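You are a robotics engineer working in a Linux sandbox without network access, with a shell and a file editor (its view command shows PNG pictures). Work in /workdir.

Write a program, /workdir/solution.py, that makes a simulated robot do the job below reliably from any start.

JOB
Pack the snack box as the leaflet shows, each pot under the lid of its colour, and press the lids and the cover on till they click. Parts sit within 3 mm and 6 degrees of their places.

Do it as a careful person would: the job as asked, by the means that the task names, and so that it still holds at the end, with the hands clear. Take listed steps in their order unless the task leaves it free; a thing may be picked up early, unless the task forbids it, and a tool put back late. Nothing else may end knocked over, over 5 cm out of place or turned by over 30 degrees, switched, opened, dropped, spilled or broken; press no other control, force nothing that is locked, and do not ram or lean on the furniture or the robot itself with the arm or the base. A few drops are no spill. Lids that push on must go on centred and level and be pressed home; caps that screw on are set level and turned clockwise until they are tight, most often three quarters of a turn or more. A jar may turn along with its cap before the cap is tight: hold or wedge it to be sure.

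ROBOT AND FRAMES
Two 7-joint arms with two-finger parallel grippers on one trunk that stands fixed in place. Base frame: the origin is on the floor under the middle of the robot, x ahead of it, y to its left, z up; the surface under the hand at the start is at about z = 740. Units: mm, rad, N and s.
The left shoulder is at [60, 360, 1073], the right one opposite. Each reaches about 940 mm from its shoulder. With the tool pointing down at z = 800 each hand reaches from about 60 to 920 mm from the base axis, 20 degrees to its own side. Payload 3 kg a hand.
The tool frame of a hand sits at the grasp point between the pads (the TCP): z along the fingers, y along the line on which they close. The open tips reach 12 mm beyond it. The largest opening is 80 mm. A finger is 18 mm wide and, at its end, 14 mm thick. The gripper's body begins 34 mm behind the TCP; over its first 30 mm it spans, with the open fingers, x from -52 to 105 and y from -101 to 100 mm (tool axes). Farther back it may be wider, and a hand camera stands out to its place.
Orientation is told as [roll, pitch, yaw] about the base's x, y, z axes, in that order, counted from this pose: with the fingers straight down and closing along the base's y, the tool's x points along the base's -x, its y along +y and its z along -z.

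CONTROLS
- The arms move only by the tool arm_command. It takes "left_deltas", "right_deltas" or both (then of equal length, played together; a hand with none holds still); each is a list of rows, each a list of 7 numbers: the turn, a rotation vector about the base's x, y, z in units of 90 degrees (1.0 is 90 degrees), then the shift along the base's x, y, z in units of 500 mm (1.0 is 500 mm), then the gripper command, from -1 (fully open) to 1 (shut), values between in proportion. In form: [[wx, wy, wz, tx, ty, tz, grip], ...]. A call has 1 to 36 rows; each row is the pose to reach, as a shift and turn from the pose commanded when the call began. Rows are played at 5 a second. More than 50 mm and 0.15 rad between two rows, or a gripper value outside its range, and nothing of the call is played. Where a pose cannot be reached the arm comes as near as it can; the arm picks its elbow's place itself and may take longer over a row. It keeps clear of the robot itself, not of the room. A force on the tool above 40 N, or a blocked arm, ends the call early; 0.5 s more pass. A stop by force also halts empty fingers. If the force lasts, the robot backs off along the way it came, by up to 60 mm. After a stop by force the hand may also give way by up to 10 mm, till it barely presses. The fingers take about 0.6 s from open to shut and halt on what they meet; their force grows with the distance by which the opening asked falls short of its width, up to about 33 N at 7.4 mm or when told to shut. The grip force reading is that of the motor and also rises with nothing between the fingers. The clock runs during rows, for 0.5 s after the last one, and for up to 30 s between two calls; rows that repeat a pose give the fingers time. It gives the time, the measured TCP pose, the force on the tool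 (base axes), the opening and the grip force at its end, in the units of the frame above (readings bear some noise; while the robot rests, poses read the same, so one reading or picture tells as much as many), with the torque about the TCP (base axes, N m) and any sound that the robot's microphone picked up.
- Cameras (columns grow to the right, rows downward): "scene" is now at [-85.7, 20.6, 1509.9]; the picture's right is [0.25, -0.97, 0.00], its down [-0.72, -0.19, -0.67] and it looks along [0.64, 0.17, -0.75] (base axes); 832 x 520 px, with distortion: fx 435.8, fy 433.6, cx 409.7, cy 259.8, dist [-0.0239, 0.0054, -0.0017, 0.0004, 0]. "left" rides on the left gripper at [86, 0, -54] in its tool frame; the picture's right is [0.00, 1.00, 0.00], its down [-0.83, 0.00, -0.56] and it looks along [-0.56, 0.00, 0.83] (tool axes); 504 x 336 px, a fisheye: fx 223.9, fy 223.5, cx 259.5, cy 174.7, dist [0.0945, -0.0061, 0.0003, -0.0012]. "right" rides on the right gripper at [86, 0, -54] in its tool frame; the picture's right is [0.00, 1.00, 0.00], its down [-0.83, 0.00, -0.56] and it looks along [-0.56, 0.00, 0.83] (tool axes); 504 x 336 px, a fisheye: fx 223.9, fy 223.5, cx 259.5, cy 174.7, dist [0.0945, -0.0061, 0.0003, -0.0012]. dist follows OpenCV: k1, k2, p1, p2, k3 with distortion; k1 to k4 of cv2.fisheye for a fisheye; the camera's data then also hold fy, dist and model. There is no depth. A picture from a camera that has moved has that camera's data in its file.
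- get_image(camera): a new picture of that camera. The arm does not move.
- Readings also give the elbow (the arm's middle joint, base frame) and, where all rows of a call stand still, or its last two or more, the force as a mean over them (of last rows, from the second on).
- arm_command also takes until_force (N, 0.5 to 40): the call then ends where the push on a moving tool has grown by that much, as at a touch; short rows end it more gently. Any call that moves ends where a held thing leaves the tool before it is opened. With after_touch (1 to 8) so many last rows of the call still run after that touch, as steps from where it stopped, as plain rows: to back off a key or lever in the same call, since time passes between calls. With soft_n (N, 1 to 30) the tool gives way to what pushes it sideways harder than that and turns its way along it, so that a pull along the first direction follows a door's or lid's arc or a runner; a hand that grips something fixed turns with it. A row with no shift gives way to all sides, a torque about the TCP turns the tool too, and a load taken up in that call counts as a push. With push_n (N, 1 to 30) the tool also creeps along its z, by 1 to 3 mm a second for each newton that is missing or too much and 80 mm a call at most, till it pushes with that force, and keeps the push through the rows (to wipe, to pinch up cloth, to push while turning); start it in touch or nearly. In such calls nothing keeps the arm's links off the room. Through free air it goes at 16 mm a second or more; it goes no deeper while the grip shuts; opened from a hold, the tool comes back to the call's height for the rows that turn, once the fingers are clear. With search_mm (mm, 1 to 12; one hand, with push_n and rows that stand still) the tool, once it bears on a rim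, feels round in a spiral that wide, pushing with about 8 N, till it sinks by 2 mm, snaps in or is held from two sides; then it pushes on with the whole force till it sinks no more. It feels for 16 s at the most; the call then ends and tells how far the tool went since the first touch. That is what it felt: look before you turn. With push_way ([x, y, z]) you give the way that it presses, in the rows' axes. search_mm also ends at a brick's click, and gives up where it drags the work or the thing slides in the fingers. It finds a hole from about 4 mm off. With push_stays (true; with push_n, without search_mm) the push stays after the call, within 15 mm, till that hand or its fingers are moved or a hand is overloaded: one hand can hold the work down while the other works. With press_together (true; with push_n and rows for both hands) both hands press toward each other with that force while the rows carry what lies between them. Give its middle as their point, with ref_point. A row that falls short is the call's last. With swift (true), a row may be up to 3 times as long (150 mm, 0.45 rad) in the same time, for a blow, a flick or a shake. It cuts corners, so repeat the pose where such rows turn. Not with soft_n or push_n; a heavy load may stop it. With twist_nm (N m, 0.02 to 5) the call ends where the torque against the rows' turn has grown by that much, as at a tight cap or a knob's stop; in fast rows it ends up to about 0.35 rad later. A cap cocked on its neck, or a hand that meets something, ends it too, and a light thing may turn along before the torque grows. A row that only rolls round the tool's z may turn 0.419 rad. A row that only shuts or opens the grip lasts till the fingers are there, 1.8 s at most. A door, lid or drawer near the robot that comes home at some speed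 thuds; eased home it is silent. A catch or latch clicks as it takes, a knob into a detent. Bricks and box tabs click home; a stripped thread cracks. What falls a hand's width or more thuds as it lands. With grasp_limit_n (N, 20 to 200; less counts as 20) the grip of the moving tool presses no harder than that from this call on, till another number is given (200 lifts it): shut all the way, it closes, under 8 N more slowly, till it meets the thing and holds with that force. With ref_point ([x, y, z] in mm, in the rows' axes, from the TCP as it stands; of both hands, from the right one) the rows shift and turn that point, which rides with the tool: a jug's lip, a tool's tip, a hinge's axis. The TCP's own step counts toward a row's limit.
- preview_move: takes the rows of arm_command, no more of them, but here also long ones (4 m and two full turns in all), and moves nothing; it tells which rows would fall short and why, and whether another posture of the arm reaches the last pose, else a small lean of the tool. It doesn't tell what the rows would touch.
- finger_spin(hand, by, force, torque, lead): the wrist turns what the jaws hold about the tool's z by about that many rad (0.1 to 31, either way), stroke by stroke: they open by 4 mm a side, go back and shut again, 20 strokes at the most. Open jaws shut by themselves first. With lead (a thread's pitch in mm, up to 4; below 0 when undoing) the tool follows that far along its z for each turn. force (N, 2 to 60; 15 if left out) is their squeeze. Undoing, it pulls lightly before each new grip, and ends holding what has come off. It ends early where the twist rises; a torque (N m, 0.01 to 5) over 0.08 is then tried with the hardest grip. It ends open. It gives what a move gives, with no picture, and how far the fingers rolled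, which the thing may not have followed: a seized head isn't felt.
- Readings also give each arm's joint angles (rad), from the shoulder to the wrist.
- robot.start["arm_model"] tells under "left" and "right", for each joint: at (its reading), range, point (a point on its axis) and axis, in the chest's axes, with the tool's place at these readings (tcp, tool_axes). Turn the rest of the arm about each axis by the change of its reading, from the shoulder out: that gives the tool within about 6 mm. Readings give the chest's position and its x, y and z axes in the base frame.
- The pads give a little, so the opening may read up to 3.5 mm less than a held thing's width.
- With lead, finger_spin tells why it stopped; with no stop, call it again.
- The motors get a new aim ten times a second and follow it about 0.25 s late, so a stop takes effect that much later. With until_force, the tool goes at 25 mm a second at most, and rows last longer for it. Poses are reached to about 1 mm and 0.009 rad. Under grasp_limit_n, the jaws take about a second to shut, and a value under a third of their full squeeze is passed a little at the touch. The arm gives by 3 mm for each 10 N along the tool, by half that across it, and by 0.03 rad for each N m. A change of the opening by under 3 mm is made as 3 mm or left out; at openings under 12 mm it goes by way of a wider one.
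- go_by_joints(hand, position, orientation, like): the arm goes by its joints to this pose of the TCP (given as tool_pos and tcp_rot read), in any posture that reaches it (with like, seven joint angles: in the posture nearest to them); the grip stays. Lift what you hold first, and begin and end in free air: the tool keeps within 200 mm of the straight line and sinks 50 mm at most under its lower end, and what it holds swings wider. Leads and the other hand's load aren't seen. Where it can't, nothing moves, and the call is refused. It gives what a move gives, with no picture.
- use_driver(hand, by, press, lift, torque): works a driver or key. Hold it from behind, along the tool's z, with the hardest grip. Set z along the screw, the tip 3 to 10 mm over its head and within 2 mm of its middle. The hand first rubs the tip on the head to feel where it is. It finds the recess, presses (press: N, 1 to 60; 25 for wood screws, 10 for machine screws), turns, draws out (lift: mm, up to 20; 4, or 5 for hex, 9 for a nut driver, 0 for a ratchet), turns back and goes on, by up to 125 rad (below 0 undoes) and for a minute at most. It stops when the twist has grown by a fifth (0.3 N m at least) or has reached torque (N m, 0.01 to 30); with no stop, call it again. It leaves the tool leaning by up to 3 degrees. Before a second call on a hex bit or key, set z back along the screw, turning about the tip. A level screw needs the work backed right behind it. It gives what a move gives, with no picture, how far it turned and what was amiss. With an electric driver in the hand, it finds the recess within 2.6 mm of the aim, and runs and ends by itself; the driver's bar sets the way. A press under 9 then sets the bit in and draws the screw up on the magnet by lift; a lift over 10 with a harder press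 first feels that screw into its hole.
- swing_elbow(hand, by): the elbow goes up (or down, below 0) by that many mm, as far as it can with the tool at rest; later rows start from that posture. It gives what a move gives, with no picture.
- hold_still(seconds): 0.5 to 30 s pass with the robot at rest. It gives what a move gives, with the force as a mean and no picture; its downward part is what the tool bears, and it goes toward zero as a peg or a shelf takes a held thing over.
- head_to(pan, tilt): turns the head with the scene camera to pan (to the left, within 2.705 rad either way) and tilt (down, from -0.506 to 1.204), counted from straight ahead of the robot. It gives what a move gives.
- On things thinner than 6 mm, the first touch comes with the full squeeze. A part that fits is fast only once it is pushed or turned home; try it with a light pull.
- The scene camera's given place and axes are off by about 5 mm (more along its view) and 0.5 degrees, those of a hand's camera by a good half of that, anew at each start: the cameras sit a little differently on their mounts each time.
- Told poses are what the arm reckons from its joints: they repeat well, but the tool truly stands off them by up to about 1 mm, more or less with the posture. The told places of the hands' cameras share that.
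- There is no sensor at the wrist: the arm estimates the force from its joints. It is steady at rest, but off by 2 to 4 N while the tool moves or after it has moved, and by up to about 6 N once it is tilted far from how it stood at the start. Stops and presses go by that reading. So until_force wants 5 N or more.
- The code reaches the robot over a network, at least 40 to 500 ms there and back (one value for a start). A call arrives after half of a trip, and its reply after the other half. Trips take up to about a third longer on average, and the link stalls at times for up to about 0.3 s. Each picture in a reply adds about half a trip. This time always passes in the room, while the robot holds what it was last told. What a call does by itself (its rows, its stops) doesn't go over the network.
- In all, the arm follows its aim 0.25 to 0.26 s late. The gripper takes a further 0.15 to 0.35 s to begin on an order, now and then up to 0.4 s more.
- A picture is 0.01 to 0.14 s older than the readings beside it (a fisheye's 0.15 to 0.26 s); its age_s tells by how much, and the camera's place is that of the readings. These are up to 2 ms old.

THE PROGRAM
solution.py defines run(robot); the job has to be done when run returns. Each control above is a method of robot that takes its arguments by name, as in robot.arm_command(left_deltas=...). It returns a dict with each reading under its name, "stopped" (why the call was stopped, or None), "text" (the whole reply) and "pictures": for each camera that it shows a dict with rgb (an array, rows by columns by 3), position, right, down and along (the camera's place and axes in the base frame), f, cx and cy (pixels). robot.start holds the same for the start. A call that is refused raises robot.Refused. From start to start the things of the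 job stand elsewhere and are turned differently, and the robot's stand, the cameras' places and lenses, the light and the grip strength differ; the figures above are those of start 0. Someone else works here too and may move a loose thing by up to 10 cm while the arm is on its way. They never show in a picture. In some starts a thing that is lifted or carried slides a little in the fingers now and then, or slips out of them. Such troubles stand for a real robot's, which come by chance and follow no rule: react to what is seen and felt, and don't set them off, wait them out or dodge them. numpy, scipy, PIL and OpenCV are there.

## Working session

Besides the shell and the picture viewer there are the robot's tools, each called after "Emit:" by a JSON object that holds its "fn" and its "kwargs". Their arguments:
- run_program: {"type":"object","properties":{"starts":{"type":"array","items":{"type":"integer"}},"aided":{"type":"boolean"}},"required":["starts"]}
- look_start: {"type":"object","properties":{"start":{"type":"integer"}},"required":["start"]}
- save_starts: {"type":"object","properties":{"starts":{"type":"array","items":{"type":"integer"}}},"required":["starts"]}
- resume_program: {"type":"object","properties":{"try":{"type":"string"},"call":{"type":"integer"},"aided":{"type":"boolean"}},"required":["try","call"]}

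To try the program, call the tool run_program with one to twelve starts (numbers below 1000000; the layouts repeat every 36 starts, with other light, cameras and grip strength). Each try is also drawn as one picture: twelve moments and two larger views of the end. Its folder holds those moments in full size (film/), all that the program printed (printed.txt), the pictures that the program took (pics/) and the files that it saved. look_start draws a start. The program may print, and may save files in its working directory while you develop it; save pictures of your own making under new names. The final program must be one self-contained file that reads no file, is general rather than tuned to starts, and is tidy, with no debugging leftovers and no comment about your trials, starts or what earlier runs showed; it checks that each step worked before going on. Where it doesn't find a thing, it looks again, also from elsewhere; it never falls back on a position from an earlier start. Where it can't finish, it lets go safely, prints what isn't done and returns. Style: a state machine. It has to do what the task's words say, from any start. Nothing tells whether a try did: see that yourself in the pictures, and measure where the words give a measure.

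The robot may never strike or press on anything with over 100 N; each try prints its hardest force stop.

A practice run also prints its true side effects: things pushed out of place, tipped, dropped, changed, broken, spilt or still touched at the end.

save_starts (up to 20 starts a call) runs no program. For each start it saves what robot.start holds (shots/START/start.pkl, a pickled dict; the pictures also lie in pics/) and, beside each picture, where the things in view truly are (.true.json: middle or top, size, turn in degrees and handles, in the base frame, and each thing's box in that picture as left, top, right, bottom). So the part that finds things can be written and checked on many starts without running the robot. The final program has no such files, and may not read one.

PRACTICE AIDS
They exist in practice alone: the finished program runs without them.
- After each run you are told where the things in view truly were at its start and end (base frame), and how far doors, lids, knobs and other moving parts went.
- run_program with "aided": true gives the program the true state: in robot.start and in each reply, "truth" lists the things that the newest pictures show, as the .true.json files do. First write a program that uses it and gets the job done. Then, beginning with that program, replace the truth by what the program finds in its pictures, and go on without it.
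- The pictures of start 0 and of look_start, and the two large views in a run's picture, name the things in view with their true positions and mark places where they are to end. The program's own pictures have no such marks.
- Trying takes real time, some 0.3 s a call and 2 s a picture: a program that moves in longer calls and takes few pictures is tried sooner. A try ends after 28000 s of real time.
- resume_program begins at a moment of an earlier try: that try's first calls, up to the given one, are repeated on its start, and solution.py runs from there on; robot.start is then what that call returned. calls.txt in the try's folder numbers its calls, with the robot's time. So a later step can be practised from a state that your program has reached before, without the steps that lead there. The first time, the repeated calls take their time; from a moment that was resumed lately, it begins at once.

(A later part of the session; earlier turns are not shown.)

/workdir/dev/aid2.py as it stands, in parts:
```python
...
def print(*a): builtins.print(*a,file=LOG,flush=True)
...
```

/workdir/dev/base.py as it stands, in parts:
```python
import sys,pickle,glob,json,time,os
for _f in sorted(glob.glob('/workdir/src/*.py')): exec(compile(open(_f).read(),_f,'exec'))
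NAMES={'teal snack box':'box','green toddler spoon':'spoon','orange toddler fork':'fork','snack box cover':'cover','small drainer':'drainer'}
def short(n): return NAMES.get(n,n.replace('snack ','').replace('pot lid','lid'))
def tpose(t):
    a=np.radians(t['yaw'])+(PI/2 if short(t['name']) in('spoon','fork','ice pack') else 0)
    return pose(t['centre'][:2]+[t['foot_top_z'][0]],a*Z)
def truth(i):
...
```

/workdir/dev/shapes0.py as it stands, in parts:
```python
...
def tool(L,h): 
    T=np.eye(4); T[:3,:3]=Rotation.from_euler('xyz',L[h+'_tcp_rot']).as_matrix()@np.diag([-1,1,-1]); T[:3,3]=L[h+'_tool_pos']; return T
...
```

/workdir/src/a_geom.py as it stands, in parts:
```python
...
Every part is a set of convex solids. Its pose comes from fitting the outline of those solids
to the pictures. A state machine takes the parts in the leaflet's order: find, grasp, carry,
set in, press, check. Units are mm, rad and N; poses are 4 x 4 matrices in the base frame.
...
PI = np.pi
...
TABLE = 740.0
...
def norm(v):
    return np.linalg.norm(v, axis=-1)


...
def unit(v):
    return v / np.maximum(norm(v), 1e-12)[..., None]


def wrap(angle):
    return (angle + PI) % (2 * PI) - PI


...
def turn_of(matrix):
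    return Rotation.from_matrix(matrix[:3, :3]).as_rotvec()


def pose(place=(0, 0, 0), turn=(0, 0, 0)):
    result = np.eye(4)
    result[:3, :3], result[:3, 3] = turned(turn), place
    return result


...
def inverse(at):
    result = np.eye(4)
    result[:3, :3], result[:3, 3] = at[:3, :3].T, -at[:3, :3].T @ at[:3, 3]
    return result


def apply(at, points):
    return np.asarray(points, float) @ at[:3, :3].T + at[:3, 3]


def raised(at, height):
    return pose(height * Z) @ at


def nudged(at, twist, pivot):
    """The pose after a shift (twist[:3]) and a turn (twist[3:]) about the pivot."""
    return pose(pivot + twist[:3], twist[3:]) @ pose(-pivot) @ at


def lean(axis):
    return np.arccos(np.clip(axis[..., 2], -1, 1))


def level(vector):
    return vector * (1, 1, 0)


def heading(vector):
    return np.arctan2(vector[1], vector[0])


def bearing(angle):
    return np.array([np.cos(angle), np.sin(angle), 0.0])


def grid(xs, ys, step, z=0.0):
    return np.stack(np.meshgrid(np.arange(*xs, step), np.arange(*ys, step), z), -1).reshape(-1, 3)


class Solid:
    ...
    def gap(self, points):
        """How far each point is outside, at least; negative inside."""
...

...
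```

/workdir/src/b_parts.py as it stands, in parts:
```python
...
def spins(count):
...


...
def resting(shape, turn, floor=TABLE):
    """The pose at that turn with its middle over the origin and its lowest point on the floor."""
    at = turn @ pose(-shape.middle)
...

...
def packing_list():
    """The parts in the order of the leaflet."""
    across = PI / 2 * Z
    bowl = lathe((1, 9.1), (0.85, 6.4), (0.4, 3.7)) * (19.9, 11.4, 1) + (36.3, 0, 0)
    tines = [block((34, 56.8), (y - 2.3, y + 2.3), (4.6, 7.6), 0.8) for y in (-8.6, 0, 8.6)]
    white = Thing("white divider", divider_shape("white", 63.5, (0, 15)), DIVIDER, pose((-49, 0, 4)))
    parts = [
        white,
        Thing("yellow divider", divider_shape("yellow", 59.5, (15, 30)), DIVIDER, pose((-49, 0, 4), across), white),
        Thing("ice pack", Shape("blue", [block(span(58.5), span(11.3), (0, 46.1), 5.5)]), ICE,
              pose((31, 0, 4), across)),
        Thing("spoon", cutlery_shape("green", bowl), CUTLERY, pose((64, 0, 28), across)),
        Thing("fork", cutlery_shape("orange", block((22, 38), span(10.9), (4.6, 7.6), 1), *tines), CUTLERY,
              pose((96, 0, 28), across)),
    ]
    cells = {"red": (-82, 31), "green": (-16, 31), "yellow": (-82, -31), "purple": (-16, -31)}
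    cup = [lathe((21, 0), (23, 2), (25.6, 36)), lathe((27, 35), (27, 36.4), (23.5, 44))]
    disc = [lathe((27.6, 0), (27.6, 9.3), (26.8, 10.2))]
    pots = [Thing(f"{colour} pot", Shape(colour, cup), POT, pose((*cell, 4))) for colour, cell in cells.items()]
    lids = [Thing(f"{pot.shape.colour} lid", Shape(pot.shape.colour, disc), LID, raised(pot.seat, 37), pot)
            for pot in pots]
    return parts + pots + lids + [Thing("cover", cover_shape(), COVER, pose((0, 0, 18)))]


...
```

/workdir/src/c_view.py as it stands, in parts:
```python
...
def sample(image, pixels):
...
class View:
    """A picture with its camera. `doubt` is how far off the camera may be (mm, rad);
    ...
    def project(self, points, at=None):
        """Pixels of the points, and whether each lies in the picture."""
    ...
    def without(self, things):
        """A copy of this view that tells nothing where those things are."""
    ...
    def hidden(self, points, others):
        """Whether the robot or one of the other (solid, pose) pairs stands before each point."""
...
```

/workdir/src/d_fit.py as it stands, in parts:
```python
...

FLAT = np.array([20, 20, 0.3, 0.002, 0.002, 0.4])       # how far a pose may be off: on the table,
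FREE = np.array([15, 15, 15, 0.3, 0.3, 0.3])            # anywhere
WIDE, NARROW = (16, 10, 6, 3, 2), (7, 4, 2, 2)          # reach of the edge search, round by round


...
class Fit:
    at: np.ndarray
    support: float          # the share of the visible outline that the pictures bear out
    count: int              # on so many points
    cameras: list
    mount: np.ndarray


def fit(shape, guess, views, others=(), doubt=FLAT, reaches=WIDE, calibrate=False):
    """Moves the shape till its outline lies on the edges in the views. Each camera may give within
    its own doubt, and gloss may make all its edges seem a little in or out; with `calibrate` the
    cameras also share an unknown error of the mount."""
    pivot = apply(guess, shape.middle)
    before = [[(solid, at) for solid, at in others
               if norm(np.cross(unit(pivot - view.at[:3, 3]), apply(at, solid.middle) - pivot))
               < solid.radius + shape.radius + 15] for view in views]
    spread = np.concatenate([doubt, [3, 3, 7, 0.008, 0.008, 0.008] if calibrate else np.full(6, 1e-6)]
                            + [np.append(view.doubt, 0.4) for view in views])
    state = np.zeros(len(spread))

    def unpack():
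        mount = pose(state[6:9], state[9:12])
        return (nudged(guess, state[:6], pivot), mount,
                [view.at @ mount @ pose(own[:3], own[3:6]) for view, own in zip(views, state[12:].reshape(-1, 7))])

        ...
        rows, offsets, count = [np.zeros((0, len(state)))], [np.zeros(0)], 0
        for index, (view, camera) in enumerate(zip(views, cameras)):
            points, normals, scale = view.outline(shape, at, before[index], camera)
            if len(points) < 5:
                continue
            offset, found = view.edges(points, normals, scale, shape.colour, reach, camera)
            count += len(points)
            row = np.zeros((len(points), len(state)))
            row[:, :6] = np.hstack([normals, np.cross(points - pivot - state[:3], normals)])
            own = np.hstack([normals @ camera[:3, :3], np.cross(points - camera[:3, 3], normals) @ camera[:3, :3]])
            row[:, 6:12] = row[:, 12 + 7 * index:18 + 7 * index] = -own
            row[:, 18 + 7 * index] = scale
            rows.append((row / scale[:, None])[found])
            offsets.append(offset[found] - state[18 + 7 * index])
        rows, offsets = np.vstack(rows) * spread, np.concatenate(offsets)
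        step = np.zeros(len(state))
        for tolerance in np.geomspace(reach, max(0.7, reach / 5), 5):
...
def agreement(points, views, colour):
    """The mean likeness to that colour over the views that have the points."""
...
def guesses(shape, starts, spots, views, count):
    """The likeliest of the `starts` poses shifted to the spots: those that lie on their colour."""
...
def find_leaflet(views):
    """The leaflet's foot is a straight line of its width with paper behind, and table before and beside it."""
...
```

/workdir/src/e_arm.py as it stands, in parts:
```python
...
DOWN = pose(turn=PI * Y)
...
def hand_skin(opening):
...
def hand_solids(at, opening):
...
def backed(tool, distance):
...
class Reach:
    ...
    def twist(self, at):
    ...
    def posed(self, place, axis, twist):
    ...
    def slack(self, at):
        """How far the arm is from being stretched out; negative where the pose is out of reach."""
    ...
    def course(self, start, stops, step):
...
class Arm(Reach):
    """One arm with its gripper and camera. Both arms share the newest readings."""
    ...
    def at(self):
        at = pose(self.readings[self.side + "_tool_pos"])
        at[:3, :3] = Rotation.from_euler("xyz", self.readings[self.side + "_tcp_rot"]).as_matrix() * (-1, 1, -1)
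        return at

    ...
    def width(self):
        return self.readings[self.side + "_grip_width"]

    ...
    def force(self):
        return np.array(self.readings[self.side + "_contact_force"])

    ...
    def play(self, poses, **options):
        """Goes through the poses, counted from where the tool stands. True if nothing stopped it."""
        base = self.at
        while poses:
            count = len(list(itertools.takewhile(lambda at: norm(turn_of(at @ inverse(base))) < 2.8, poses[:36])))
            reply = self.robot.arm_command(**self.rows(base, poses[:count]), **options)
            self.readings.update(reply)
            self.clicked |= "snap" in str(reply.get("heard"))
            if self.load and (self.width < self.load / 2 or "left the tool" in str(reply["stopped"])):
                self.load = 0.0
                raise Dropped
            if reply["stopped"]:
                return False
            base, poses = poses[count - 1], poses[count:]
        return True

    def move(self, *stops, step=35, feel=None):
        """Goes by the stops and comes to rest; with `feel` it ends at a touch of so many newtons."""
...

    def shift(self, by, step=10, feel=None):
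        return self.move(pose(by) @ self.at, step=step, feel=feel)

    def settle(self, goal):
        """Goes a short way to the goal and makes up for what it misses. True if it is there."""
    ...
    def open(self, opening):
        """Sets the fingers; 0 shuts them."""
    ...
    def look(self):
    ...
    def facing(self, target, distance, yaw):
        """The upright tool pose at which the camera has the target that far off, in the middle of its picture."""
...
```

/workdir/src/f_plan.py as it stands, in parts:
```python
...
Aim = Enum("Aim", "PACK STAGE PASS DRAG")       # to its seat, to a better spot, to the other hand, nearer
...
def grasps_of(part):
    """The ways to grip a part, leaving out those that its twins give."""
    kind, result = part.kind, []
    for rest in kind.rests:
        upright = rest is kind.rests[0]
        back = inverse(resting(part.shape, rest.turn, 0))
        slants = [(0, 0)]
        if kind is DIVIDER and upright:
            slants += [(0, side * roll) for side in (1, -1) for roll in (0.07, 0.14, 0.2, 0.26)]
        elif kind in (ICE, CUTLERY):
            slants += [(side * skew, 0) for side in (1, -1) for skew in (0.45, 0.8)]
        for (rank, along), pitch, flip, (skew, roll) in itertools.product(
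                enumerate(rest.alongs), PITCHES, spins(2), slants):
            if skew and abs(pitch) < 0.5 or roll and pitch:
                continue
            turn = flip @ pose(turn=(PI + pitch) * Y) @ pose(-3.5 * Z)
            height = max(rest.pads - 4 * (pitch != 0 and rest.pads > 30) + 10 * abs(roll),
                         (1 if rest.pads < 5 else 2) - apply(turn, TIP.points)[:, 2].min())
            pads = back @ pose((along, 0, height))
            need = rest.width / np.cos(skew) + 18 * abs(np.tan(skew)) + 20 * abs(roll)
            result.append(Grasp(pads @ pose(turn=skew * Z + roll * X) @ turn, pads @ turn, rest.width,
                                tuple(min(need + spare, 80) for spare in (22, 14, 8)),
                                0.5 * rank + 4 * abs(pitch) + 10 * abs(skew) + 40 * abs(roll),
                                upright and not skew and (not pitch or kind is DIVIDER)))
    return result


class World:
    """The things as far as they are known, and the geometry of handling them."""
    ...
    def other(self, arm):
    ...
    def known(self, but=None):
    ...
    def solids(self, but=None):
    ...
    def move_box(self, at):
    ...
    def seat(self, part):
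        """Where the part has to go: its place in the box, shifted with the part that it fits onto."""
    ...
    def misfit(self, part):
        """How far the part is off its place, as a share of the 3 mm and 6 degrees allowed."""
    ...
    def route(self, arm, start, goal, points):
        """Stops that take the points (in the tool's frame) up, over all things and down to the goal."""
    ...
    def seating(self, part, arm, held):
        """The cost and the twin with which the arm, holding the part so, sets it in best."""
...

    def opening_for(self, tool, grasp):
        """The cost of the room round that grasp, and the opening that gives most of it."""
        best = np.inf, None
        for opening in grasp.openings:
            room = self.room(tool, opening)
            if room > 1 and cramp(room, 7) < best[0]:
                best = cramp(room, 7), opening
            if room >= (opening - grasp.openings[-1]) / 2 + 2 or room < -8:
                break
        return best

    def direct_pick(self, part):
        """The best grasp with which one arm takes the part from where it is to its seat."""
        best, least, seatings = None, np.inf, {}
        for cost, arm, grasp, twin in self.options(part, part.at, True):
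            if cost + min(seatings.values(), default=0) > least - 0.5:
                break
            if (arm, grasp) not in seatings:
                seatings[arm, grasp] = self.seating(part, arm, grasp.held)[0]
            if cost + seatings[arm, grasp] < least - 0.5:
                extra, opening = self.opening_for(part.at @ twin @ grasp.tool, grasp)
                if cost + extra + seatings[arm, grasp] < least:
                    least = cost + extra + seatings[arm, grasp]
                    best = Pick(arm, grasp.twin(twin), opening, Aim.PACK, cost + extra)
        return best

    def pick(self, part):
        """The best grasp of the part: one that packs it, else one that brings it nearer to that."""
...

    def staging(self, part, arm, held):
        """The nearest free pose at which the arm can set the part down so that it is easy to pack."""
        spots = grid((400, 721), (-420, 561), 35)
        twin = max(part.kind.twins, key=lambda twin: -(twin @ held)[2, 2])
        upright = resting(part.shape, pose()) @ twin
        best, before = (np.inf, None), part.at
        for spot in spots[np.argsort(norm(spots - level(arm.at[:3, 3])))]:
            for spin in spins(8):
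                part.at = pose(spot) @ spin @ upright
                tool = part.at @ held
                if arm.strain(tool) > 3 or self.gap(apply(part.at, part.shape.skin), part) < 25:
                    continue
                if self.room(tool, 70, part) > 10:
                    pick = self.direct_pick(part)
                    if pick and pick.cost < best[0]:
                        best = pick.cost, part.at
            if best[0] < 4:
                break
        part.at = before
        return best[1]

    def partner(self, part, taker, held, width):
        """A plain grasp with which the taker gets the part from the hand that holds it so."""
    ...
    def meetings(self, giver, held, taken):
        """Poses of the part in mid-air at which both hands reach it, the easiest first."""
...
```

```bash
cd /workdir; python3 - <<'E'
s=open('src/d_fit.py').read()
s=s.replace('''FLAT = np.array([20, 20, 0.3, 0.002, 0.002, 0.4])       # how far a pose may be off: on the table,
FREE = np.array([15, 15, 15, 0.3, 0.3, 0.3])            # anywhere
WIDE, NARROW = (16, 10, 6, 3, 2), (7, 4, 2, 2)          # reach of the edge search, round by round
''','''FLAT = (20, 20, 0.3, 0.002, 0.002, 0.4)         # how far a pose may be off: on the table,
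ANCHOR = (10, 10, 0.7, 0.003, 0.003, 0.1)       # the box before a camera that is taken as exact,
SEATED = (3, 3, 1, 0.02, 0.02, 0.05)            # in the box,
FREE = (15, 15, 15, 0.3, 0.3, 0.3)              # anywhere
WIDE, NARROW = (16, 10, 6, 3, 2), (7, 4, 2, 2)  # reach of the edge search, round by round
''')
s=s.replace('''    mount: np.ndarray

''','''    mount: np.ndarray

    @property
    def good(self):
        return self.support > 0.5 and self.count >= 20

''',1)
s=s.replace("reaches=WIDE, calibrate=False):","reaches=WIDE, axes=np.eye(3), calibrate=False):")
s=s.replace('''    """Moves the shape till its outline lies on the edges in the views. Each camera may give within
    its own doubt, and gloss may make all its edges seem a little in or out; with `calibrate` the
    cameras also share an unknown error of the mount."""''','''    """Moves the shape, within its doubt along the axes, till its outline lies on the edges in the views.
    Each camera may give within its own doubt, and gloss may make all its edges seem a little in or
    out; with `calibrate` the cameras also share an unknown error of the mount."""''')
s=s.replace("nudged(guess, state[:6], pivot)","nudged(guess, axes @ state[:3], axes @ state[3:6], pivot)")
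s=s.replace("np.hstack([normals, np.cross(points - pivot - state[:3], normals)])","np.hstack([normals @ axes, np.cross(points - apply(at, shape.middle), normals) @ axes])")
s+='''

def bay_contrast(at, views):
    """How much the brightness changes along the box where its two cross walls should be."""
    lines = apply(at, np.stack(np.meshgrid(np.arange(8, 55.0), np.arange(-45, 46.0, 5), 29), -1)[:, :, 0])
    total = 0
    for view in views:
        pixels, inside = view.project(lines)
        if inside.all():
            total += np.abs(np.diff(np.median(np.log(sample(view.rgb, pixels).sum(-1) + 10), axis=0))).sum()
    return total


def closest(views, point, count=4):
    """The views that show that point largest."""
    views = [view for view in views if view.project(point)[1] and not view.hidden(point[None], [])[0]]
    return sorted(views, key=lambda view: norm(view.at[:3, 3] - point) / view.focal[0] * (1 + view.doubt[0] / 5))[:count]
'''
open('src/d_fit.py','w').write(s)
s=open('src/a_geom.py').read()
s=s.replace('''def nudged(at, twist, pivot):
    """The pose after a shift (twist[:3]) and a turn (twist[3:]) about the pivot."""
    return pose(pivot + twist[:3], twist[3:]) @ pose(-pivot) @ at''','''def nudged(at, shift, turn, pivot):
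    """The pose after a turn about the pivot and a shift."""
    return pose(pivot + shift, turn) @ pose(-pivot) @ at''')
open('src/a_geom.py','w').write(s)

s=open('src/f_plan.py').read()
s=s.replace("for spare in (22, 14, 8))","for spare in (22, 14, 8, 5))")
s=s.replace('''    def opening_for(self, tool, grasp):
        """The cost of the room round that grasp, and the opening that gives most of it."""
        best = np.inf, None
        for opening in grasp.openings:
            room = self.room(tool, opening)
            if room > 1 and cramp''','''    def opening_for(self, part, grasp):
        """The cost of the room round that grasp, and the opening that gives most of it."""
        best, least = (np.inf, None), -2.5 if self.misfit(part) < 4 else 1
        for opening in grasp.openings:
            room = self.room(part.at @ grasp.tool, opening)
            if room > least and cramp''')
s=s.replace("self.opening_for(part.at @ twin @ grasp.tool, grasp)","self.opening_for(part, grasp.twin(twin))")
s=s.replace('''    def staging(self''','''    def drag_way(self, part, arm, tool):
        """The freest way along the table toward the arm."""
        points = np.vstack([apply(part.at, part.shape.skin), apply(tool, hand_skin(0))])
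        ways = [(length * bearing(heading(arm.shoulder - part.middle) + aside), length * np.cos(aside))
                for length in (100, 70, 40) for aside in (0, 0.3, -0.3, 0.6, -0.6, 0.9, -0.9)]
        return max(ways, key=lambda way: way[1] + 20 * min(
            8, *(self.gap(points + share * way[0], part) for share in (0.25, 0.5, 0.75, 1))))[0]

    def staging(self''')
open('src/f_plan.py','w').write(s)
E
cat > src/g_find.py <<'E'


class Finder:
    """Keeps the poses in the world up to date from pictures."""

    def __init__(self, world):
        self.world = world

    def fit(self, thing, guess, views, doubt=FLAT, reaches=WIDE, screens=(), **options):
        if thing.kind and thing.kind.round and abs(guess[2, 2]) > 0.9:
            doubt = (*doubt[:5], 1e-3)
        return fit(thing.shape, guess, views, self.world.solids(thing) + list(screens), doubt, reaches, **options)

    def refit(self, thing, views, doubt=FLAT, reaches=WIDE, screens=()):
        """Measures a thing anew. False if it isn't where it was."""
        result = self.fit(thing, thing.at, views, doubt, reaches, screens)
        if result.good:
            thing.at = result.at
        return result.good

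    def anchor(self, views, screens=()):
        """Measures the box and pins the cameras to it, so that what else they show is measured from the box."""
        box = self.world.box
        views[0].doubt = np.full(6, 1e-5)
        result = self.fit(box, box.at, views, ANCHOR, WIDE, screens)
        if result.good:
            self.world.move_box(result.at)
            for view, camera in zip(views, result.cameras):
                view.at, view.doubt = camera, views[0].doubt
        return result.good

    def in_hand(self, part, held, view):
        """The tool's pose in the part's frame, after the part may have slid or turned in the fingers."""
        guess, axes = view.tool @ inverse(held), view.tool[:3, :3]
        sagged = self.fit(part, guess, [view], (0.01, 0.01, 4, 1e-4, 1e-4, 1e-4))
        swung = self.fit(part, sagged.at, [view], (4, 0.5, 4, 1e-3, 0.2, 1e-3), (24,) + WIDE, axes=axes)
        best = swung if swung.support > sagged.support + 0.15 else sagged
        return inverse(best.at) @ view.tool if best.good else held

    def score(self, thing, result, views):
        marks = apply(result.at, thing.shape.marks)
        return result.support * agreement(marks, views, thing.shape.colour).mean() ** 0.5 * (result.count >= 20)

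    def locate(self, thing, views, near=None):
        """Searches the views for a thing, all over the table or near a place."""
        world, shape, kind = self.world, thing.shape, thing.kind
        rivals = [other for other in world.known(thing) if other.shape.colour == shape.colour or other is world.leaflet]
        views = [view.without(rivals) for view in views]
        spots = grid((280, 1080), (-600, 760), 9 if kind else 15)
        if near is not None:
            spots = spots[norm(spots - level(near)) < 220]
        turns = [pose()] if not thing.tumbled else [rest.turn for rest in kind.rests]
        turns = [spin @ turn for turn in turns for spin in spins(1 if kind and kind.round and abs(turn[2, 2]) > 0.9 else 36)]
        table = TABLE + 4 * (kind is DIVIDER and not thing.tumbled)
        best = 0.0, None
        for floors, doubt in [([table], FLAT)] + [(TABLE + np.array([4, 18, 32, 48]), FREE)] * thing.tumbled:
            starts = [resting(shape, turn, floor) for turn in turns for floor in floors]
            for guess in guesses(shape, starts, spots, views, 10 if thing.tumbled else 5):
                close = closest(views, apply(guess, shape.middle))
                result = self.fit(thing, guess, close, doubt)
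                score = self.score(thing, result, close) - 0.1 * (doubt is FREE)
                if score > best[0] and apply(result.at, shape.corners)[:, 2].min() > TABLE - 3:
                    best = score, result.at
            if best[0] > 0.65:
                break
        thing.at = best[1] if best[0] > 0.45 else None
        return thing.at is not None

    def locate_box(self, views):
        """Finds the box; if it was known, it is taken to be the same way round."""
        box, before = self.world.box, self.world.box.at
        found = self.locate(box, views)
        if before is not None:
            at, box.at = box.at, before
            if found:
                self.world.move_box(max((at @ spin for spin in spins(2)), key=lambda way: way[:3, 0] @ before[:3, 0]))
        return found

    def locate_white(self, views):
        """White tells little on a bright table, but that divider stands beside the yellow one in the drainer."""
        world, (white, yellow) = self.world, self.world.parts[:2]
        best = 0.35, None, None
        for side in (1, -1) if yellow.at is not None else ():
            world.drainer.at = yellow.at @ pose((0, 21.75 * side, -4))
            guess = yellow.at @ pose(43.5 * side * Y)
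            close = closest(views, apply(guess, white.shape.middle))
            result = self.fit(white, guess, close, (2, 2, 0.3, 0.002, 0.002, 0.02), NARROW)
            if self.score(white, result, close) > best[0]:
                best = self.score(white, result, close), result.at, world.drainer.at
        _, white.at, world.drainer.at = best

    def locate_all(self, views):
        """Large things first, so that they hide their own colour from the search for small ones."""
        for kind in (POT, COVER, ICE, LID, CUTLERY, DIVIDER):
            for part in self.world.parts[1:]:
                if part.kind is kind and part.at is None:
                    self.locate(part, views)
        if self.world.parts[0].at is None:
            self.locate_white(views)
E
cat > src/h_job.py <<'E'


# ---------------------------------------------------------------- the job

State = Enum("State", "SURVEY NEXT FIND PLAN APPROACH GRASP DRAG STAGE HANDOVER NUDGE "
                      "CARRY INSERT PRESS CHECK INSPECT RECOVER FINISH")
POSTS = {"left": [(430, 480), (720, 480), (720, 170), (430, 170)],
         "right": [(430, -340), (720, -340), (720, -60), (430, -60)]}
RETRIES = [(0, 0), (0, 0), (0.9, 0), (-0.9, 0), (0, 0.8), (0, -0.8), (1.7, 0), (-1.7, 0),
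           (0.9, 0.8), (-0.9, -0.8), (0.9, -0.8), (-0.9, 0.8), (0, 1.5), (0, -1.5)]
MOST_TRIES = 12


class Blocked(Exception):
    """The arm met something where the way seemed free."""


class Stuck(Exception):
    """The job can't be finished."""


class Job:
    """The state machine: each state is the method of its name and returns the next state."""

    def __init__(self, robot):
        self.robot = robot
        readings = dict(robot.start)
        self.arms = [Arm(robot, side, readings) for side in POSTS]
        self.world = World(self.arms)
        self.finder = Finder(self.world)
        self.arm = self.arms[0]     # the arm at work; the other one is parked
        self.part = self.world.parts[0]
        self.pick = None
        self.held = None            # the tool's pose in the frame of the part that it holds
        self.hint = None            # where a lost part was last
        self.inspector = None       # the arm that has looked over the full box
        self.mishaps = 0

    def run(self):
        state = State.SURVEY
        while state is not State.FINISH:
            try:
                state = getattr(self, state.name.lower())()
            except (Dropped, Blocked, self.robot.Refused):
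                self.mishaps += 1
                state = State.RECOVER if self.mishaps < MOST_TRIES else State.FINISH
            except Stuck as reason:
                print("Giving up:", reason)
                state = State.FINISH
        self.finish()

    # ---- moving and looking

    def travel(self, goal):
        arm = self.arm
        points = hand_skin(max(arm.width, arm.opening))
        if arm.load:
            points = np.vstack([points, apply(inverse(self.held), self.part.shape.skin)])
        if not arm.move(*self.world.route(arm, arm.at, goal, points), step=22 if arm.load else 40):
            raise Blocked

    def use(self, arm):
        if arm is not self.arm:
            self.travel(self.arm.park)
            self.arm = arm

    def lower(self, goal, step=2.5):
        """Goes down to the goal, or till it touches. Gives how far above the goal it is then."""
        self.arm.move(goal, step=step, feel=7)
        return (self.arm.at - goal)[2, 3]

    def let_go(self, opening):
        self.arm.open(opening)
        self.arm.shift(40 * Z)

    def look_round(self, target, distance, yaws):
        """Pictures of the target from several sides, as far as the arm gets there."""
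        arm, views = self.arm, []
        outward = heading(target - arm.shoulder)
        for yaw in sorted(yaws, reverse=bool(arm.twist(arm.at) > 0)):
            for back, up in itertools.product((0, 40, 80, 130, 200, 300), (0, 50)):
                at = pose(up * Z - back * bearing(outward)) @ arm.facing(target, distance, outward + yaw)
                if arm.slack(at) > 10 and self.world.gap(apply(at, hand_skin(80))) > 20:
                    self.travel(at)
                    views.append(arm.look())
                    break
        return views

    def sweep(self, yaw=0.0):
        """Pictures of this arm's side of the table."""
        views = []
        for x, y in POSTS[self.arm.side]:
            self.travel(pose((x, y, 950), yaw * Z) @ DOWN)
            views.append(self.arm.look())
        return views

    def head_views(self):
        views = []
        for pan in (-0.3, 0.5, 0.1):
            self.robot.head_to(pan=pan, tilt=0.8)
            views.append(View(self.robot.get_image(camera="scene")["pictures"]["scene"], np.eye(4), (5, 0.009)))
        return views

    def calibrate(self):
        """Finds from pictures of the box how this arm's camera truly sits on its mount."""
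        arm, box = self.arm, self.world.box
        views = (self.look_round(box.middle, 260, (-1.5, 0, 1.5))
                 + self.look_round(box.middle, 185, (-1.5, -0.5, 1.5)))
        for view in views:
            view.doubt = np.repeat((0.4, 0.002), 3)
        result = self.finder.fit(box, box.at, views, reaches=(24,) + WIDE + (2,), calibrate=True)
        if result.good:
            box.at = max((result.at @ spin for spin in spins(2)), key=lambda at: bay_contrast(at, views))
            arm.mount, arm.doubt = arm.mount @ result.mount, (0.4, 0.002)
            for view, camera in zip(views, result.cameras):
                view.at = camera
        return views if result.good else []

    def lose(self):
        """The part isn't where it was thought to be."""
        self.hint, self.part.at, self.part.packed = self.part.middle, None, False
        return State.FIND

    def find_box(self):
        box = self.world.box
        if not self.finder.locate_box(self.look_round(box.middle, 300, (-1.2, 0, 1.2)) + self.head_views()):
            raise Stuck("the box can't be found")

    # ---- the states

    def survey(self):
        """Finds the leaflet and the box, calibrates both hand cameras and looks over the whole table."""
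        world = self.world
        views = [View(picture, np.eye(4), (5, 0.009)) for picture in self.robot.start["pictures"].values()]
        for arm in self.arms:
            arm.move(arm.park, step=45)
        for more in (list, self.head_views, self.sweep):
            views += more()
            if world.leaflet.at is None:
                world.leaflet.at = find_leaflet(views)
            if self.finder.locate_box(views) and world.leaflet.at is not None:
                break
        if world.box.at is None:
            raise Stuck("the box can't be found")
        views = []
        for arm in self.arms[::-1]:
            self.use(arm)
            seen = self.calibrate()
            if not seen:
                self.find_box()
                seen = self.calibrate()
            views += seen + self.sweep()
        if world.leaflet.at is not None:
            self.finder.refit(world.leaflet, views, (10, 10, 0.3, 0.002, 0.002, 0.05), NARROW)
        self.finder.locate_all(views)
        if any(part.at is None for part in world.parts):
            for arm in self.arms:
                self.use(arm)
                views += self.sweep(-0.9 * arm.sign)
            self.finder.locate_all(views)
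        return State.NEXT

    def next(self):
        """Takes up the first part on the leaflet that isn't packed."""
        self.part = next((part for part in self.world.parts if not part.packed), None)
        self.hint = None
        if self.part is None:
            return State.FINISH
        return State.FIND if self.part.at is None else State.PLAN

    def find(self):
        """Looks for the part round where it was, then all over the table, and for any way that it may lie."""
        part, views = self.part, []
        for yaw in (None, 0, -0.9):
            if yaw is not None:
                for arm in (self.arm, self.world.other(self.arm)):
                    self.use(arm)
                    views += self.sweep(yaw * arm.sign)
            elif self.hint is not None:
                views += self.look_round(self.hint, 270, (-1.3, 0, 1.3))
            near = self.hint if yaw is None else None
            if views and not self.finder.locate(part, views, near) and not part.tumbled:
                part.tumbled = True
                self.finder.locate(part, views, near)
            if part.at is not None and part.tumbled:
                near = part.middle
                self.use(min(self.arms, key=lambda arm: norm(arm.shoulder - near) - 100 * (arm is self.arm)))
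                self.finder.locate(part, self.look_round(near, 190, (-1.4, 0, 1.4)), near)
            if part.at is not None:
                return State.PLAN
        raise Stuck(f"the {part.name} can't be found")

    def plan(self):
        """Chooses the arm and the grasp."""
        part = self.part
        part.tries += 1
        self.pick = self.world.pick(part) if part.tries <= MOST_TRIES else None
        if self.pick is None:
            raise Stuck(f"the {part.name} can't be put in its place")
        self.use(self.pick.arm)
        if part.kind is COVER and self.pick.aim is Aim.PACK and self.inspector is not self.arm:
            return State.INSPECT
        return State.APPROACH

    def approach(self):
        """Goes over the part and makes sure that it is still there."""
        arm, part = self.arm, self.part
        arm.opening = self.pick.opening
        planned = part.at @ self.pick.grasp.tool
        self.travel(raised(planned, 60))
        if not self.finder.refit(part, [arm.look()]):
            return self.lose()
        if norm((part.at @ self.pick.grasp.tool - planned)[:3, 3]) > 5:
            return State.PLAN
        return State.DRAG if self.pick.aim is Aim.DRAG else State.GRASP

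    def grasp(self):
        """Brings the fingers round the part, looks once more, shuts them and checks the width."""
        arm, part, grasp = self.arm, self.part, self.pick.grasp
        goal = part.at @ grasp.tool
        arm.move(raised(goal, 50))
        if self.lower(goal, 5) > 2 and self.lower(goal) > 2 or not self.finder.refit(part, [arm.look()], reaches=NARROW):
            arm.shift(60 * Z)
            return self.lose()
        goal = part.at @ grasp.tool
        arm.settle(goal)
        self.held = grasp.held @ pose((inverse(goal) @ arm.at)[:3, 3] * (1, 0, 1))
        arm.open(0)
        if not grasp.width - min(5, grasp.width / 2) < arm.width < grasp.width + 3:
            self.let_go(self.pick.opening)
            return self.lose()
        arm.load = arm.width
        if part.kind is not COVER:
            self.inspector = None
        if part.clicked:
            return State.NUDGE
        part.at = None
        arm.shift(20 * Z, step=6)
        return {Aim.PACK: State.CARRY, Aim.STAGE: State.STAGE, Aim.PASS: State.HANDOVER}[self.pick.aim]

    def drag(self):
        """Draws a flat part nearer under the fingertips."""
        arm, part = self.arm, self.part
        goal = part.at @ self.pick.grasp.tool
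        way = self.world.drag_way(part, arm, goal)
        arm.move(raised(goal, 15))
        if abs(self.lower(raised(goal, -8), 2) - 8) < 4:
            arm.move(raised(arm.at, -1.5), pose(way - 1.5 * Z) @ arm.at, step=8)
            part.at = pose(way) @ part.at
        arm.shift(50 * Z)
        return self.lose()

    def stage(self):
        """Sets the part down upright where it is easy to pack."""
        arm, part = self.arm, self.part
        at = self.world.staging(part, arm, self.held)
        if at is None:
            raise Stuck(f"there is no room for the {part.name}")
        self.travel(raised(at @ self.held, 25))
        self.lower(raised(at @ self.held, -8))
        self.let_go(arm.load + 18)
        part.at, part.tumbled = at, False
        return State.PLAN

    def handover(self):
        """The other hand takes the part in mid-air, with a grasp that is good for packing."""
        world, part, giver = self.world, self.part, self.arm
        taker = world.other(giver)
        grasp = world.partner(part, taker, self.held, giver.load)
        for at in world.meetings(giver, self.held, grasp.held)[:20] if grasp else ():
            if giver.reaches(at @ self.held) and taker.reaches(backed(at @ grasp.held, 90), at @ grasp.held):
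                break
        else:
            raise Stuck(f"the {part.name} can't be turned upright")
        self.travel(pose((*at[:2, 3], 960), heading(at[:3, 3] - giver.shoulder) * Z) @ DOWN)
        taker.opening = grasp.openings[1]
        if not (giver.move(at @ self.held, step=25) and taker.move(backed(at @ grasp.held, 90), backed(at @ grasp.held, 40))):
            raise Blocked
        part.at = giver.at @ inverse(self.held)
        self.finder.refit(part, [taker.look()], (3, 3, 3, 0.05, 0.05, 0.05), screens=hand_solids(giver.at, giver.width))
        goal, part.at = part.at @ grasp.held, None
        taker.move(backed(goal, 30))
        taker.move(goal, step=4, feel=8)
        taker.open(0)
        if abs(taker.width - grasp.width) > min(5, grasp.width / 2):
            taker.open(80)
            taker.move(backed(goal, 90), taker.park)
            raise Blocked
        giver.open(giver.load + 14)
        taker.load, self.held, self.arm = taker.width, grasp.held, taker
        giver.move(backed(giver.at, 90), giver.park)
        taker.move(pose((*at[:2, 3], 960), heading(at[:3, 3] - taker.shoulder) * Z) @ DOWN, step=25)
        return State.CARRY if part.kind is DIVIDER else State.STAGE

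    def nudge(self):
        """Shifts a closed pot to the middle of its cell."""
        arm, part = self.arm, self.part
        goal = self.world.seat(part) @ pose(turn=heading((inverse(self.world.seat(part)) @ part.at)[:3, 0]) * Z) @ self.held
        arm.shift(3 * Z)
        arm.settle(raised(goal, 3))
        self.lower(raised(goal, -5))
        self.let_go(part.kind.release)
        part.at = self.world.seat(part)
        return State.CHECK

    def carry(self):
        """Takes the part over its seat."""
        part = self.part
        twin = self.world.seating(part, self.arm, self.held)[1]
        if twin is None:
            return State.HANDOVER if part.kind is DIVIDER else State.STAGE
        self.held = twin @ self.held
        self.travel(raised(self.world.seat(part) @ self.held, part.kind.hover))
        return State.INSERT

    def insert(self):
        """Aims by a picture of the part over the box and lowers it; where it catches, lifts it and aims anew."""
        world, arm, part, kind = self.world, self.arm, self.part, self.part.kind
        arm.clicked = False
        for offset in RETRIES if kind is DIVIDER else RETRIES[:3]:
            view = arm.look()
            self.held = self.finder.in_hand(part, self.held, view)
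            load = [(solid, view.tool @ inverse(self.held)) for solid in part.shape.bulk]
            if kind is not COVER and not self.finder.anchor([view], load):
                self.find_box()
                return State.RECOVER
            if part.base:
                self.finder.refit(part.base, [view], (1, 1, 0.1, 0.01, 0.01, 0.01), NARROW, load)
            goal = world.seat(part) @ pose((*offset, 0)) @ self.held
            arm.settle(raised(goal, kind.entry + 8))
            if self.lower(raised(goal, -7)) < 7 + 9 or kind.entry < 10:
                self.let_go(kind.release)
                part.at, part.tumbled = world.seat(part), False
                return State.PRESS if kind.clicks else State.CHECK
            arm.shift((raised(goal, kind.hover) - arm.at)[2, 3] * Z)
        if kind is DIVIDER:
            raise Stuck(f"the {part.name} doesn't go in")
        self.inspector = None
        return State.STAGE

    def press(self):
        """Presses on the middle with the shut fingertips, step by step till it clicks."""
        arm, part = self.arm, self.part
        if not arm.clicked:
            goal = pose(apply(part.at, part.shape.top) + 12 * Z - arm.at[:3, 3]) @ arm.at
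            inward = unit(level(arm.shoulder - goal[:3, 3]))
            arm.open(0)
            arm.settle(raised(goal, 10))
            self.lower(raised(goal, -5), 2)
            start, pushed = arm.force[2], np.zeros(3)
            for _ in range(12):
                depth = 2.5 if arm.force[2] - start < 30 else 6
                step = depth * (0.25 * inward - Z) + 0.5 * level((goal - arm.at)[:3, 3])
                if arm.clicked or not arm.shift(step):
                    break
                pushed += step
            arm.move(pose(-pushed) @ arm.at, pose(40 * Z - pushed) @ arm.at, step=6)
        part.clicked = arm.clicked
        return State.CHECK

    def check(self):
        """Measures the part in the box from two sides."""
        world, arm, part = self.world, self.arm, self.part
        views = []
        for turn in (0, -1.3 * np.sign(arm.twist(arm.at))):
            place = level(arm.at[:3, 3]) + (apply(part.at, part.shape.top)[2] + 60) * Z
            self.travel(arm.posed(place, -Z, arm.twist(arm.at) + turn))
            views.append(arm.look())
        if not self.finder.anchor(views):
            self.find_box()
        if not self.finder.refit(part, views, SEATED):
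            part.tumbled = True
            return self.lose()
        part.packed = self.sits(part) and part.clicked == part.kind.clicks
        if part.kind is LID and part.clicked:
            part.base.at = raised(part.at, -37)
        return State.NEXT

    def sits(self, part):
        """Whether the part is well within its limits; after several tries, whether it is within them."""
        return self.world.misfit(part) < (0.67 if part.tries < 4 else 1)

    def inspect(self):
        """Before the cover hides them: measures the box and checks that no loose part has shifted."""
        world = self.world
        views = self.look_round(world.box.middle + 20 * Z, 190, (-1.4, 0, 1.4))
        if not self.finder.anchor(views):
            self.find_box()
            return State.NEXT
        for part in world.parts:
            if part.kind in (CUTLERY, LID):
                part.packed = self.finder.refit(part, views, SEATED) and self.sits(part)
        self.inspector = self.arm
        return State.NEXT

    def recover(self):
        """After a drop or a bump: rises, and goes on with what is in the hand or looks for it."""
        arm, part = self.arm, self.part
        where = arm.at[:3, 3]
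        arm.shift(50 * Z)
        if arm.load:
            return {Aim.PACK: State.CARRY, Aim.STAGE: State.STAGE, Aim.PASS: State.HANDOVER}[self.pick.aim]
        if self.pick is None:
            return State.SURVEY
        arm.open(80)
        if part.at is not None:
            return self.lose()
        self.hint, part.tumbled = level(where) + (TABLE + 15) * Z, True
        return State.FIND

    def finish(self):
        """Sets down what is in the hand, takes the hands clear and tells what isn't done."""
        arm = self.arm
        try:
            if arm.load:
                at = self.world.staging(self.part, arm, self.held)
                if at is not None:
                    self.travel(raised(at @ self.held, 25))
                self.lower(pose(level(arm.at[:3, 3]) + TABLE * Z - arm.at[:3, 3]) @ arm.at)
                self.let_go(arm.load + 12)
            self.travel(arm.park)
        except (Dropped, Blocked, self.robot.Refused):
            print("The hand couldn't be parked.")
        left = [part.name for part in self.world.parts if not part.packed]
        print("Not done: " + ", ".join(left) if left else "The box is packed and closed.")


def run(robot):
    Job(robot).run()
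E
python3 - <<'E'
s=open('/workdir/src/e_arm.py').read()
s=s.replace('''    def shift(self, by''','''    def reaches(self, *stops):
        """Whether the robot itself finds that the arm gets by these stops."""
        poses = self.course(self.at, stops, 200)
        rows = self.rows(self.at, poses[::-len(poses) // 30][::-1])
        return not self.robot.preview_move(**rows).get(self.side + " hand would fall short")

    def shift(self, by''')
open('/workdir/src/e_arm.py','w').write(s)
E
cat > dev/wrap.py <<'E'


# ======== dev wrapper
import pickle, time, traceback
DEV = dict(@OPTS@)
_LOG = open('log.txt', 'w'); _T = {}; _VIEWS = []; _FITS = []
_NAMES = {'teal snack box': 'box', 'green toddler spoon': 'spoon', 'orange toddler fork': 'fork', 'snack box cover': 'cover', 'small drainer': 'drainer'}
def _short(n): return _NAMES.get(n, n.replace('snack ', '').replace('pot lid', 'lid'))
def _log(*a): print(*a, file=_LOG, flush=True)
def _r(v, k=1): return '[' + ' '.join('%.*f' % (k, x) for x in v) + ']'
def _tpose(t):
    a = np.radians(t['yaw']) + (PI / 2 if _short(t['name']) in ('spoon', 'fork', 'ice pack') else 0)
    return pose(t['centre'][:2] + [t['foot_top_z'][0]], a * Z)
class _Robot:
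    def __init__(s, r):
        s.r = r; s.start = r.start; s.Refused = r.Refused; s.n = 0; s.t = 0; s.upd(r.start)
    def upd(s, L):
        for t in L.get('truth') or []: _T[_short(t['name'])] = t
        s.t = L.get('t', s.t); return L
    def __getattr__(s, k):
        def f(**kw):
            s.n += 1
            try: L = s.upd(getattr(s.r, k)(**kw))
            except s.r.Refused as e: _log('   REFUSED', k, e); raise
            if k == 'preview_move': _log('    preview', {a: b for a, b in L.items() if 'short' in a})
            if k == 'arm_command':
                h = 'left' if 'left_deltas' in kw else 'right'; rows = kw[h + '_deltas']
                extra = {a: b for a, b in L.items() if not a.startswith(('left_', 'right_', 'chest', 'head ')) and a not in ('t', 'text', 'truth', 'pictures', 'stopped') and b}
                _log('    #%d' % s.n, h[0], len(rows), 'd', _r(np.array(rows[-1][3:6]) * 500), '->', _r(L[h + '_tool_pos']), 'F', _r(L[h + '_contact_force']), 'w', L[h + '_grip_width'], ('STOP ' + L['stopped'][:90]) if L['stopped'] else '', extra or '')
            return L
        return f
def _err(thing, at):
    t = _T.get(thing.name)
    if t is None or at is None: return ''
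    tp = _tpose(t); d = apply(at, thing.shape.middle) - t['centre']
    if t['tilt'] < 3: d[2] = at[2, 3] - tp[2, 3]
    y = np.degrees(heading(at[:3, 0]) - heading(tp[:3, 0])); per = 360 if thing.name in ('spoon', 'fork', 'box') else 180
    return 'err ' + _r(d) + ('' if thing.kind and thing.kind.round else ' yaw %.1f' % ((y + per / 2) % per - per / 2)) + ' tilt %.0f/%d' % (np.degrees(lean(at[:3, 2])), t['tilt'])
def _rel(part):
    if part.name not in _T or 'box' not in _T: return ''
    o = inverse(_tpose(_T['box']) @ part.seat) @ _tpose(_T[part.name])
    return 'true ' + _r(o[:3, 3]) + ' yaw %.0f tilt %d' % (0 if part.kind.round else (np.degrees(heading(o[:3, 0])) + 90) % 180 - 90, _T[part.name]['tilt'])
_fit0 = Finder.fit; _quiet = [0]
def _fit(self, thing, guess, views, doubt=FLAT, *a, **k):
    r = _fit0(self, thing, guess, views, doubt, *a, **k)
    if not _quiet[0]:
        _log('   fit', thing.name, 'v%s' % [getattr(v, 'index', -1) for v in views], 's%.2f n%d' % (r.support, r.count), 'moved', _r((r.at - guess)[:3, 3]), _err(thing, r.at), ('mount ' + _r(r.mount[:3, 3]) + _r(turn_of(r.mount), 4)) if k.get('calibrate') else '')
    _FITS.append((thing.name, [getattr(v, 'index', -1) for v in views], guess, r.at, r.support, r.cameras, _quiet[0], {t.name: t.at for t in self.world.things}))
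    return r
Finder.fit = _fit
_loc0 = Finder.locate; _sc0 = Finder.score; _SC = []
def _score(self, *a): _SC.append(_sc0(self, *a)); return _SC[-1]
def _locate(self, thing, *a, **k):
    _quiet[0] += 1; _SC.clear(); t0 = time.time(); r = _loc0(self, thing, *a, **k); _quiet[0] -= 1
    _log('   locate', thing.name, r, 'tumbled' * thing.tumbled, _r(_SC, 2), _err(thing, thing.at), '%.0fs' % (time.time() - t0)); return r
Finder.locate = _locate; Finder.score = _score
_v0 = View.__init__
def _vinit(self, picture, mount, doubt, gains=None, screens=()):
    _v0(self, picture, mount, doubt, gains, screens); self.index = len(_VIEWS)
    _VIEWS.append((picture, mount, doubt, self.gains, [at for _, at in screens], dict(_T)))
View.__init__ = _vinit
def _state(name):
    f = getattr(Job, name)
    def g(self):
        _log('%s %s %s #%d t%.0f' % (name.upper(), self.part and self.part.name, self.arm.side, self.robot.n, self.robot.t))
        hook = globals().get('_before_' + name)
        if hook: hook(self)
        r = f(self); p = self.part
        if name == 'plan': k = self.pick; t = p.at @ k.grasp.tool; _log('  pick', k.aim.name, k.arm.side, 'c%.0f lean%.0f slack%.0f open%.0f' % (k.cost, np.degrees(lean(-t[:3, 2])), k.arm.slack(t), k.opening), _r(k.grasp.held[:3, 3]))
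        if name == 'check' and p.at is not None: _log('  RESULT', p.name, p.packed, 'misfit %.2f' % self.world.misfit(p), 'seen', _r((inverse(self.world.box.at @ p.seat) @ p.at)[:3, 3]), _rel(p))
        if name == 'inspect':
            for p in self.world.parts[:-1]: _log('  INSPECT', p.name, p.packed, 'misfit %.2f' % self.world.misfit(p), _rel(p))
        return r
    setattr(Job, name, g)
for _s in State: _state(_s.name.lower())
@HOOKS@
def run(robot):
    t0 = time.time(); job = Job(_Robot(robot))
    try: job.run()
    except SystemExit: pass
    except Exception: _log(traceback.format_exc()); print(traceback.format_exc()[-600:])
    _log('real %.0f cpu %.0f' % (time.time() - t0, time.process_time()))
    pickle.dump((_VIEWS, _FITS), open('log.pkl', 'wb'))
E
cat > dev/build.py <<'E'
import sys,glob
src=''.join(open(f).read() for f in sorted(glob.glob('/workdir/src/*.py')))
if len(sys.argv)>1:
    w=open('/workdir/dev/wrap.py').read().replace('@OPTS@',sys.argv[2] if len(sys.argv)>2 else '')
    src+=w.replace('@HOOKS@',open('/workdir/dev/hooks.py').read())
open('/workdir/solution.py','w').write(src); compile(src,'s','exec'); print(len(src.splitlines()),'lines')
E
touch dev/hooks.py; python3 dev/build.py dev; python3 -m pyflakes solution.py 2>&1 | head
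```

```text
1719 lines
python3.13: No module named pyflakes
```

Emit:
{"fn": "run_program", "kwargs": {"starts": [2,6], "aided": true}}

```text
start 2: the program ran to its end; ended at 222 s after 87 calls; force stops 0; side effects: none; picture: runs/011_start2/film.png
truly, at the start (base frame, mm): teal snack box middle [489.0, 33.0, 757.0], turned -154.0 degrees; white divider middle [680.0, 67.0, 759.0], turned -103.0 degrees; yellow divider middle [723.0, 57.0, 759.0], turned -103.0 degrees; ice pack middle [782.0, 398.0, 763.0], turned -171.0 degrees; green toddler spoon middle [772.0, 176.0, 746.0], turned 64.0 degrees; orange toddler fork middle [713.0, 436.0, 746.0], turned 4.0 degrees; red snack pot middle [474.0, -235.0, 762.0], turned 170.0 degrees; green snack pot middle [643.0, -384.0, 762.0], turned -165.0 degrees; yellow snack pot middle [843.0, -284.0, 762.0], turned 42.0 degrees; purple snack pot middle [558.0, -238.0, 762.0], turned 5.0 degrees; red pot lid middle [641.0, -267.0, 745.0], turned -153.0 degrees; green pot lid middle [756.0, -64.0, 745.0], turned -140.0 degrees; yellow pot lid middle [726.0, -160.0, 745.0], turned -154.0 degrees; purple pot lid middle [490.0, -327.0, 745.0], turned -45.0 degrees; snack box cover middle [534.0, 300.0, 776.0], turned -135.0 degrees; small drainer middle [701.0, 62.0, 746.0], turned -103.0 degrees
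truly, at the end (base frame, mm): teal snack box middle [489.0, 33.0, 757.0], turned -154.0 degrees; white divider middle [680.0, 67.0, 759.0], turned -103.0 degrees; yellow divider middle [723.0, 57.0, 759.0], turned -103.0 degrees; ice pack middle [782.0, 398.0, 763.0], turned -171.0 degrees; green toddler spoon middle [772.0, 176.0, 746.0], turned 64.0 degrees; orange toddler fork middle [713.0, 436.0, 746.0], turned 4.0 degrees; red snack pot middle [474.0, -235.0, 762.0], turned 170.0 degrees; green snack pot middle [643.0, -384.0, 762.0], turned -165.0 degrees; yellow snack pot middle [843.0, -284.0, 762.0], turned 42.0 degrees; purple snack pot middle [558.0, -238.0, 762.0], turned 5.0 degrees; red pot lid middle [641.0, -267.0, 745.0], turned -153.0 degrees; green pot lid middle [756.0, -64.0, 745.0], turned -140.0 degrees; yellow pot lid middle [726.0, -160.0, 745.0], turned -154.0 degrees; purple pot lid middle [490.0, -327.0, 745.0], turned -45.0 degrees; snack box cover middle [534.0, 300.0, 776.0], turned -135.0 degrees
Giving up: the white divider can't be found
Not done: white divider, yellow divider, ice pack, spoon, fork, red pot, green pot, yellow pot, purple pot, red lid, green lid, yellow lid, purple lid, cover

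start 6: the program ran to its end; ended at 215 s after 91 calls; force stops 0; side effects: none; picture: runs/011_start6/film.png
truly, at the start (base frame, mm): teal snack box middle [488.0, 22.0, 757.0], turned -98.0 degrees; white divider middle [654.0, 3.0, 759.0], turned -85.0 degrees; yellow divider middle [697.0, 7.0, 759.0], turned -85.0 degrees; ice pack middle [727.0, 232.0, 763.0], turned 100.0 degrees; green toddler spoon middle [667.0, 330.0, 746.0], turned -23.0 degrees; orange toddler fork middle [657.0, 109.0, 746.0], turned 95.0 degrees; red snack pot middle [535.0, -181.0, 762.0], turned -155.0 degrees; green snack pot middle [356.0, -253.0, 762.0], turned 1.0 degrees; yellow snack pot middle [571.0, -322.0, 762.0], turned -166.0 degrees; purple snack pot middle [661.0, -168.0, 762.0], turned -31.0 degrees; red pot lid middle [680.0, -355.0, 745.0], turned 103.0 degrees; green pot lid middle [789.0, -100.0, 745.0], turned 147.0 degrees; yellow pot lid middle [824.0, -298.0, 745.0], turned -40.0 degrees; purple pot lid middle [437.0, -273.0, 745.0], turned -94.0 degrees; snack box cover middle [480.0, 326.0, 776.0], turned -43.0 degrees; small drainer middle [676.0, 5.0, 746.0], turned -85.0 degrees
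truly, at the end (base frame, mm): teal snack box middle [488.0, 22.0, 757.0], turned -98.0 degrees; white divider middle [654.0, 3.0, 759.0], turned -85.0 degrees; yellow divider middle [697.0, 7.0, 759.0], turned -85.0 degrees; ice pack middle [727.0, 232.0, 763.0], turned 100.0 degrees; green toddler spoon middle [667.0, 330.0, 746.0], turned -23.0 degrees; orange toddler fork middle [657.0, 109.0, 746.0], turned 95.0 degrees; red snack pot middle [535.0, -181.0, 762.0], turned -155.0 degrees; green snack pot middle [356.0, -253.0, 762.0], turned 1.0 degrees; yellow snack pot middle [571.0, -322.0, 762.0], turned -166.0 degrees; purple snack pot middle [661.0, -168.0, 762.0], turned -31.0 degrees; red pot lid middle [680.0, -355.0, 745.0], turned 103.0 degrees; green pot lid middle [789.0, -100.0, 745.0], turned 147.0 degrees; yellow pot lid middle [824.0, -298.0, 745.0], turned -40.0 degrees; purple pot lid middle [437.0, -273.0, 745.0], turned -94.0 degrees; snack box cover middle [480.0, 326.0, 776.0], turned -43.0 degrees
Giving up: the white divider can't be found
Not done: white divider, yellow divider, ice pack, spoon, fork, red pot, green pot, yellow pot, purple pot, red lid, green lid, yellow lid, purple lid, cover
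```

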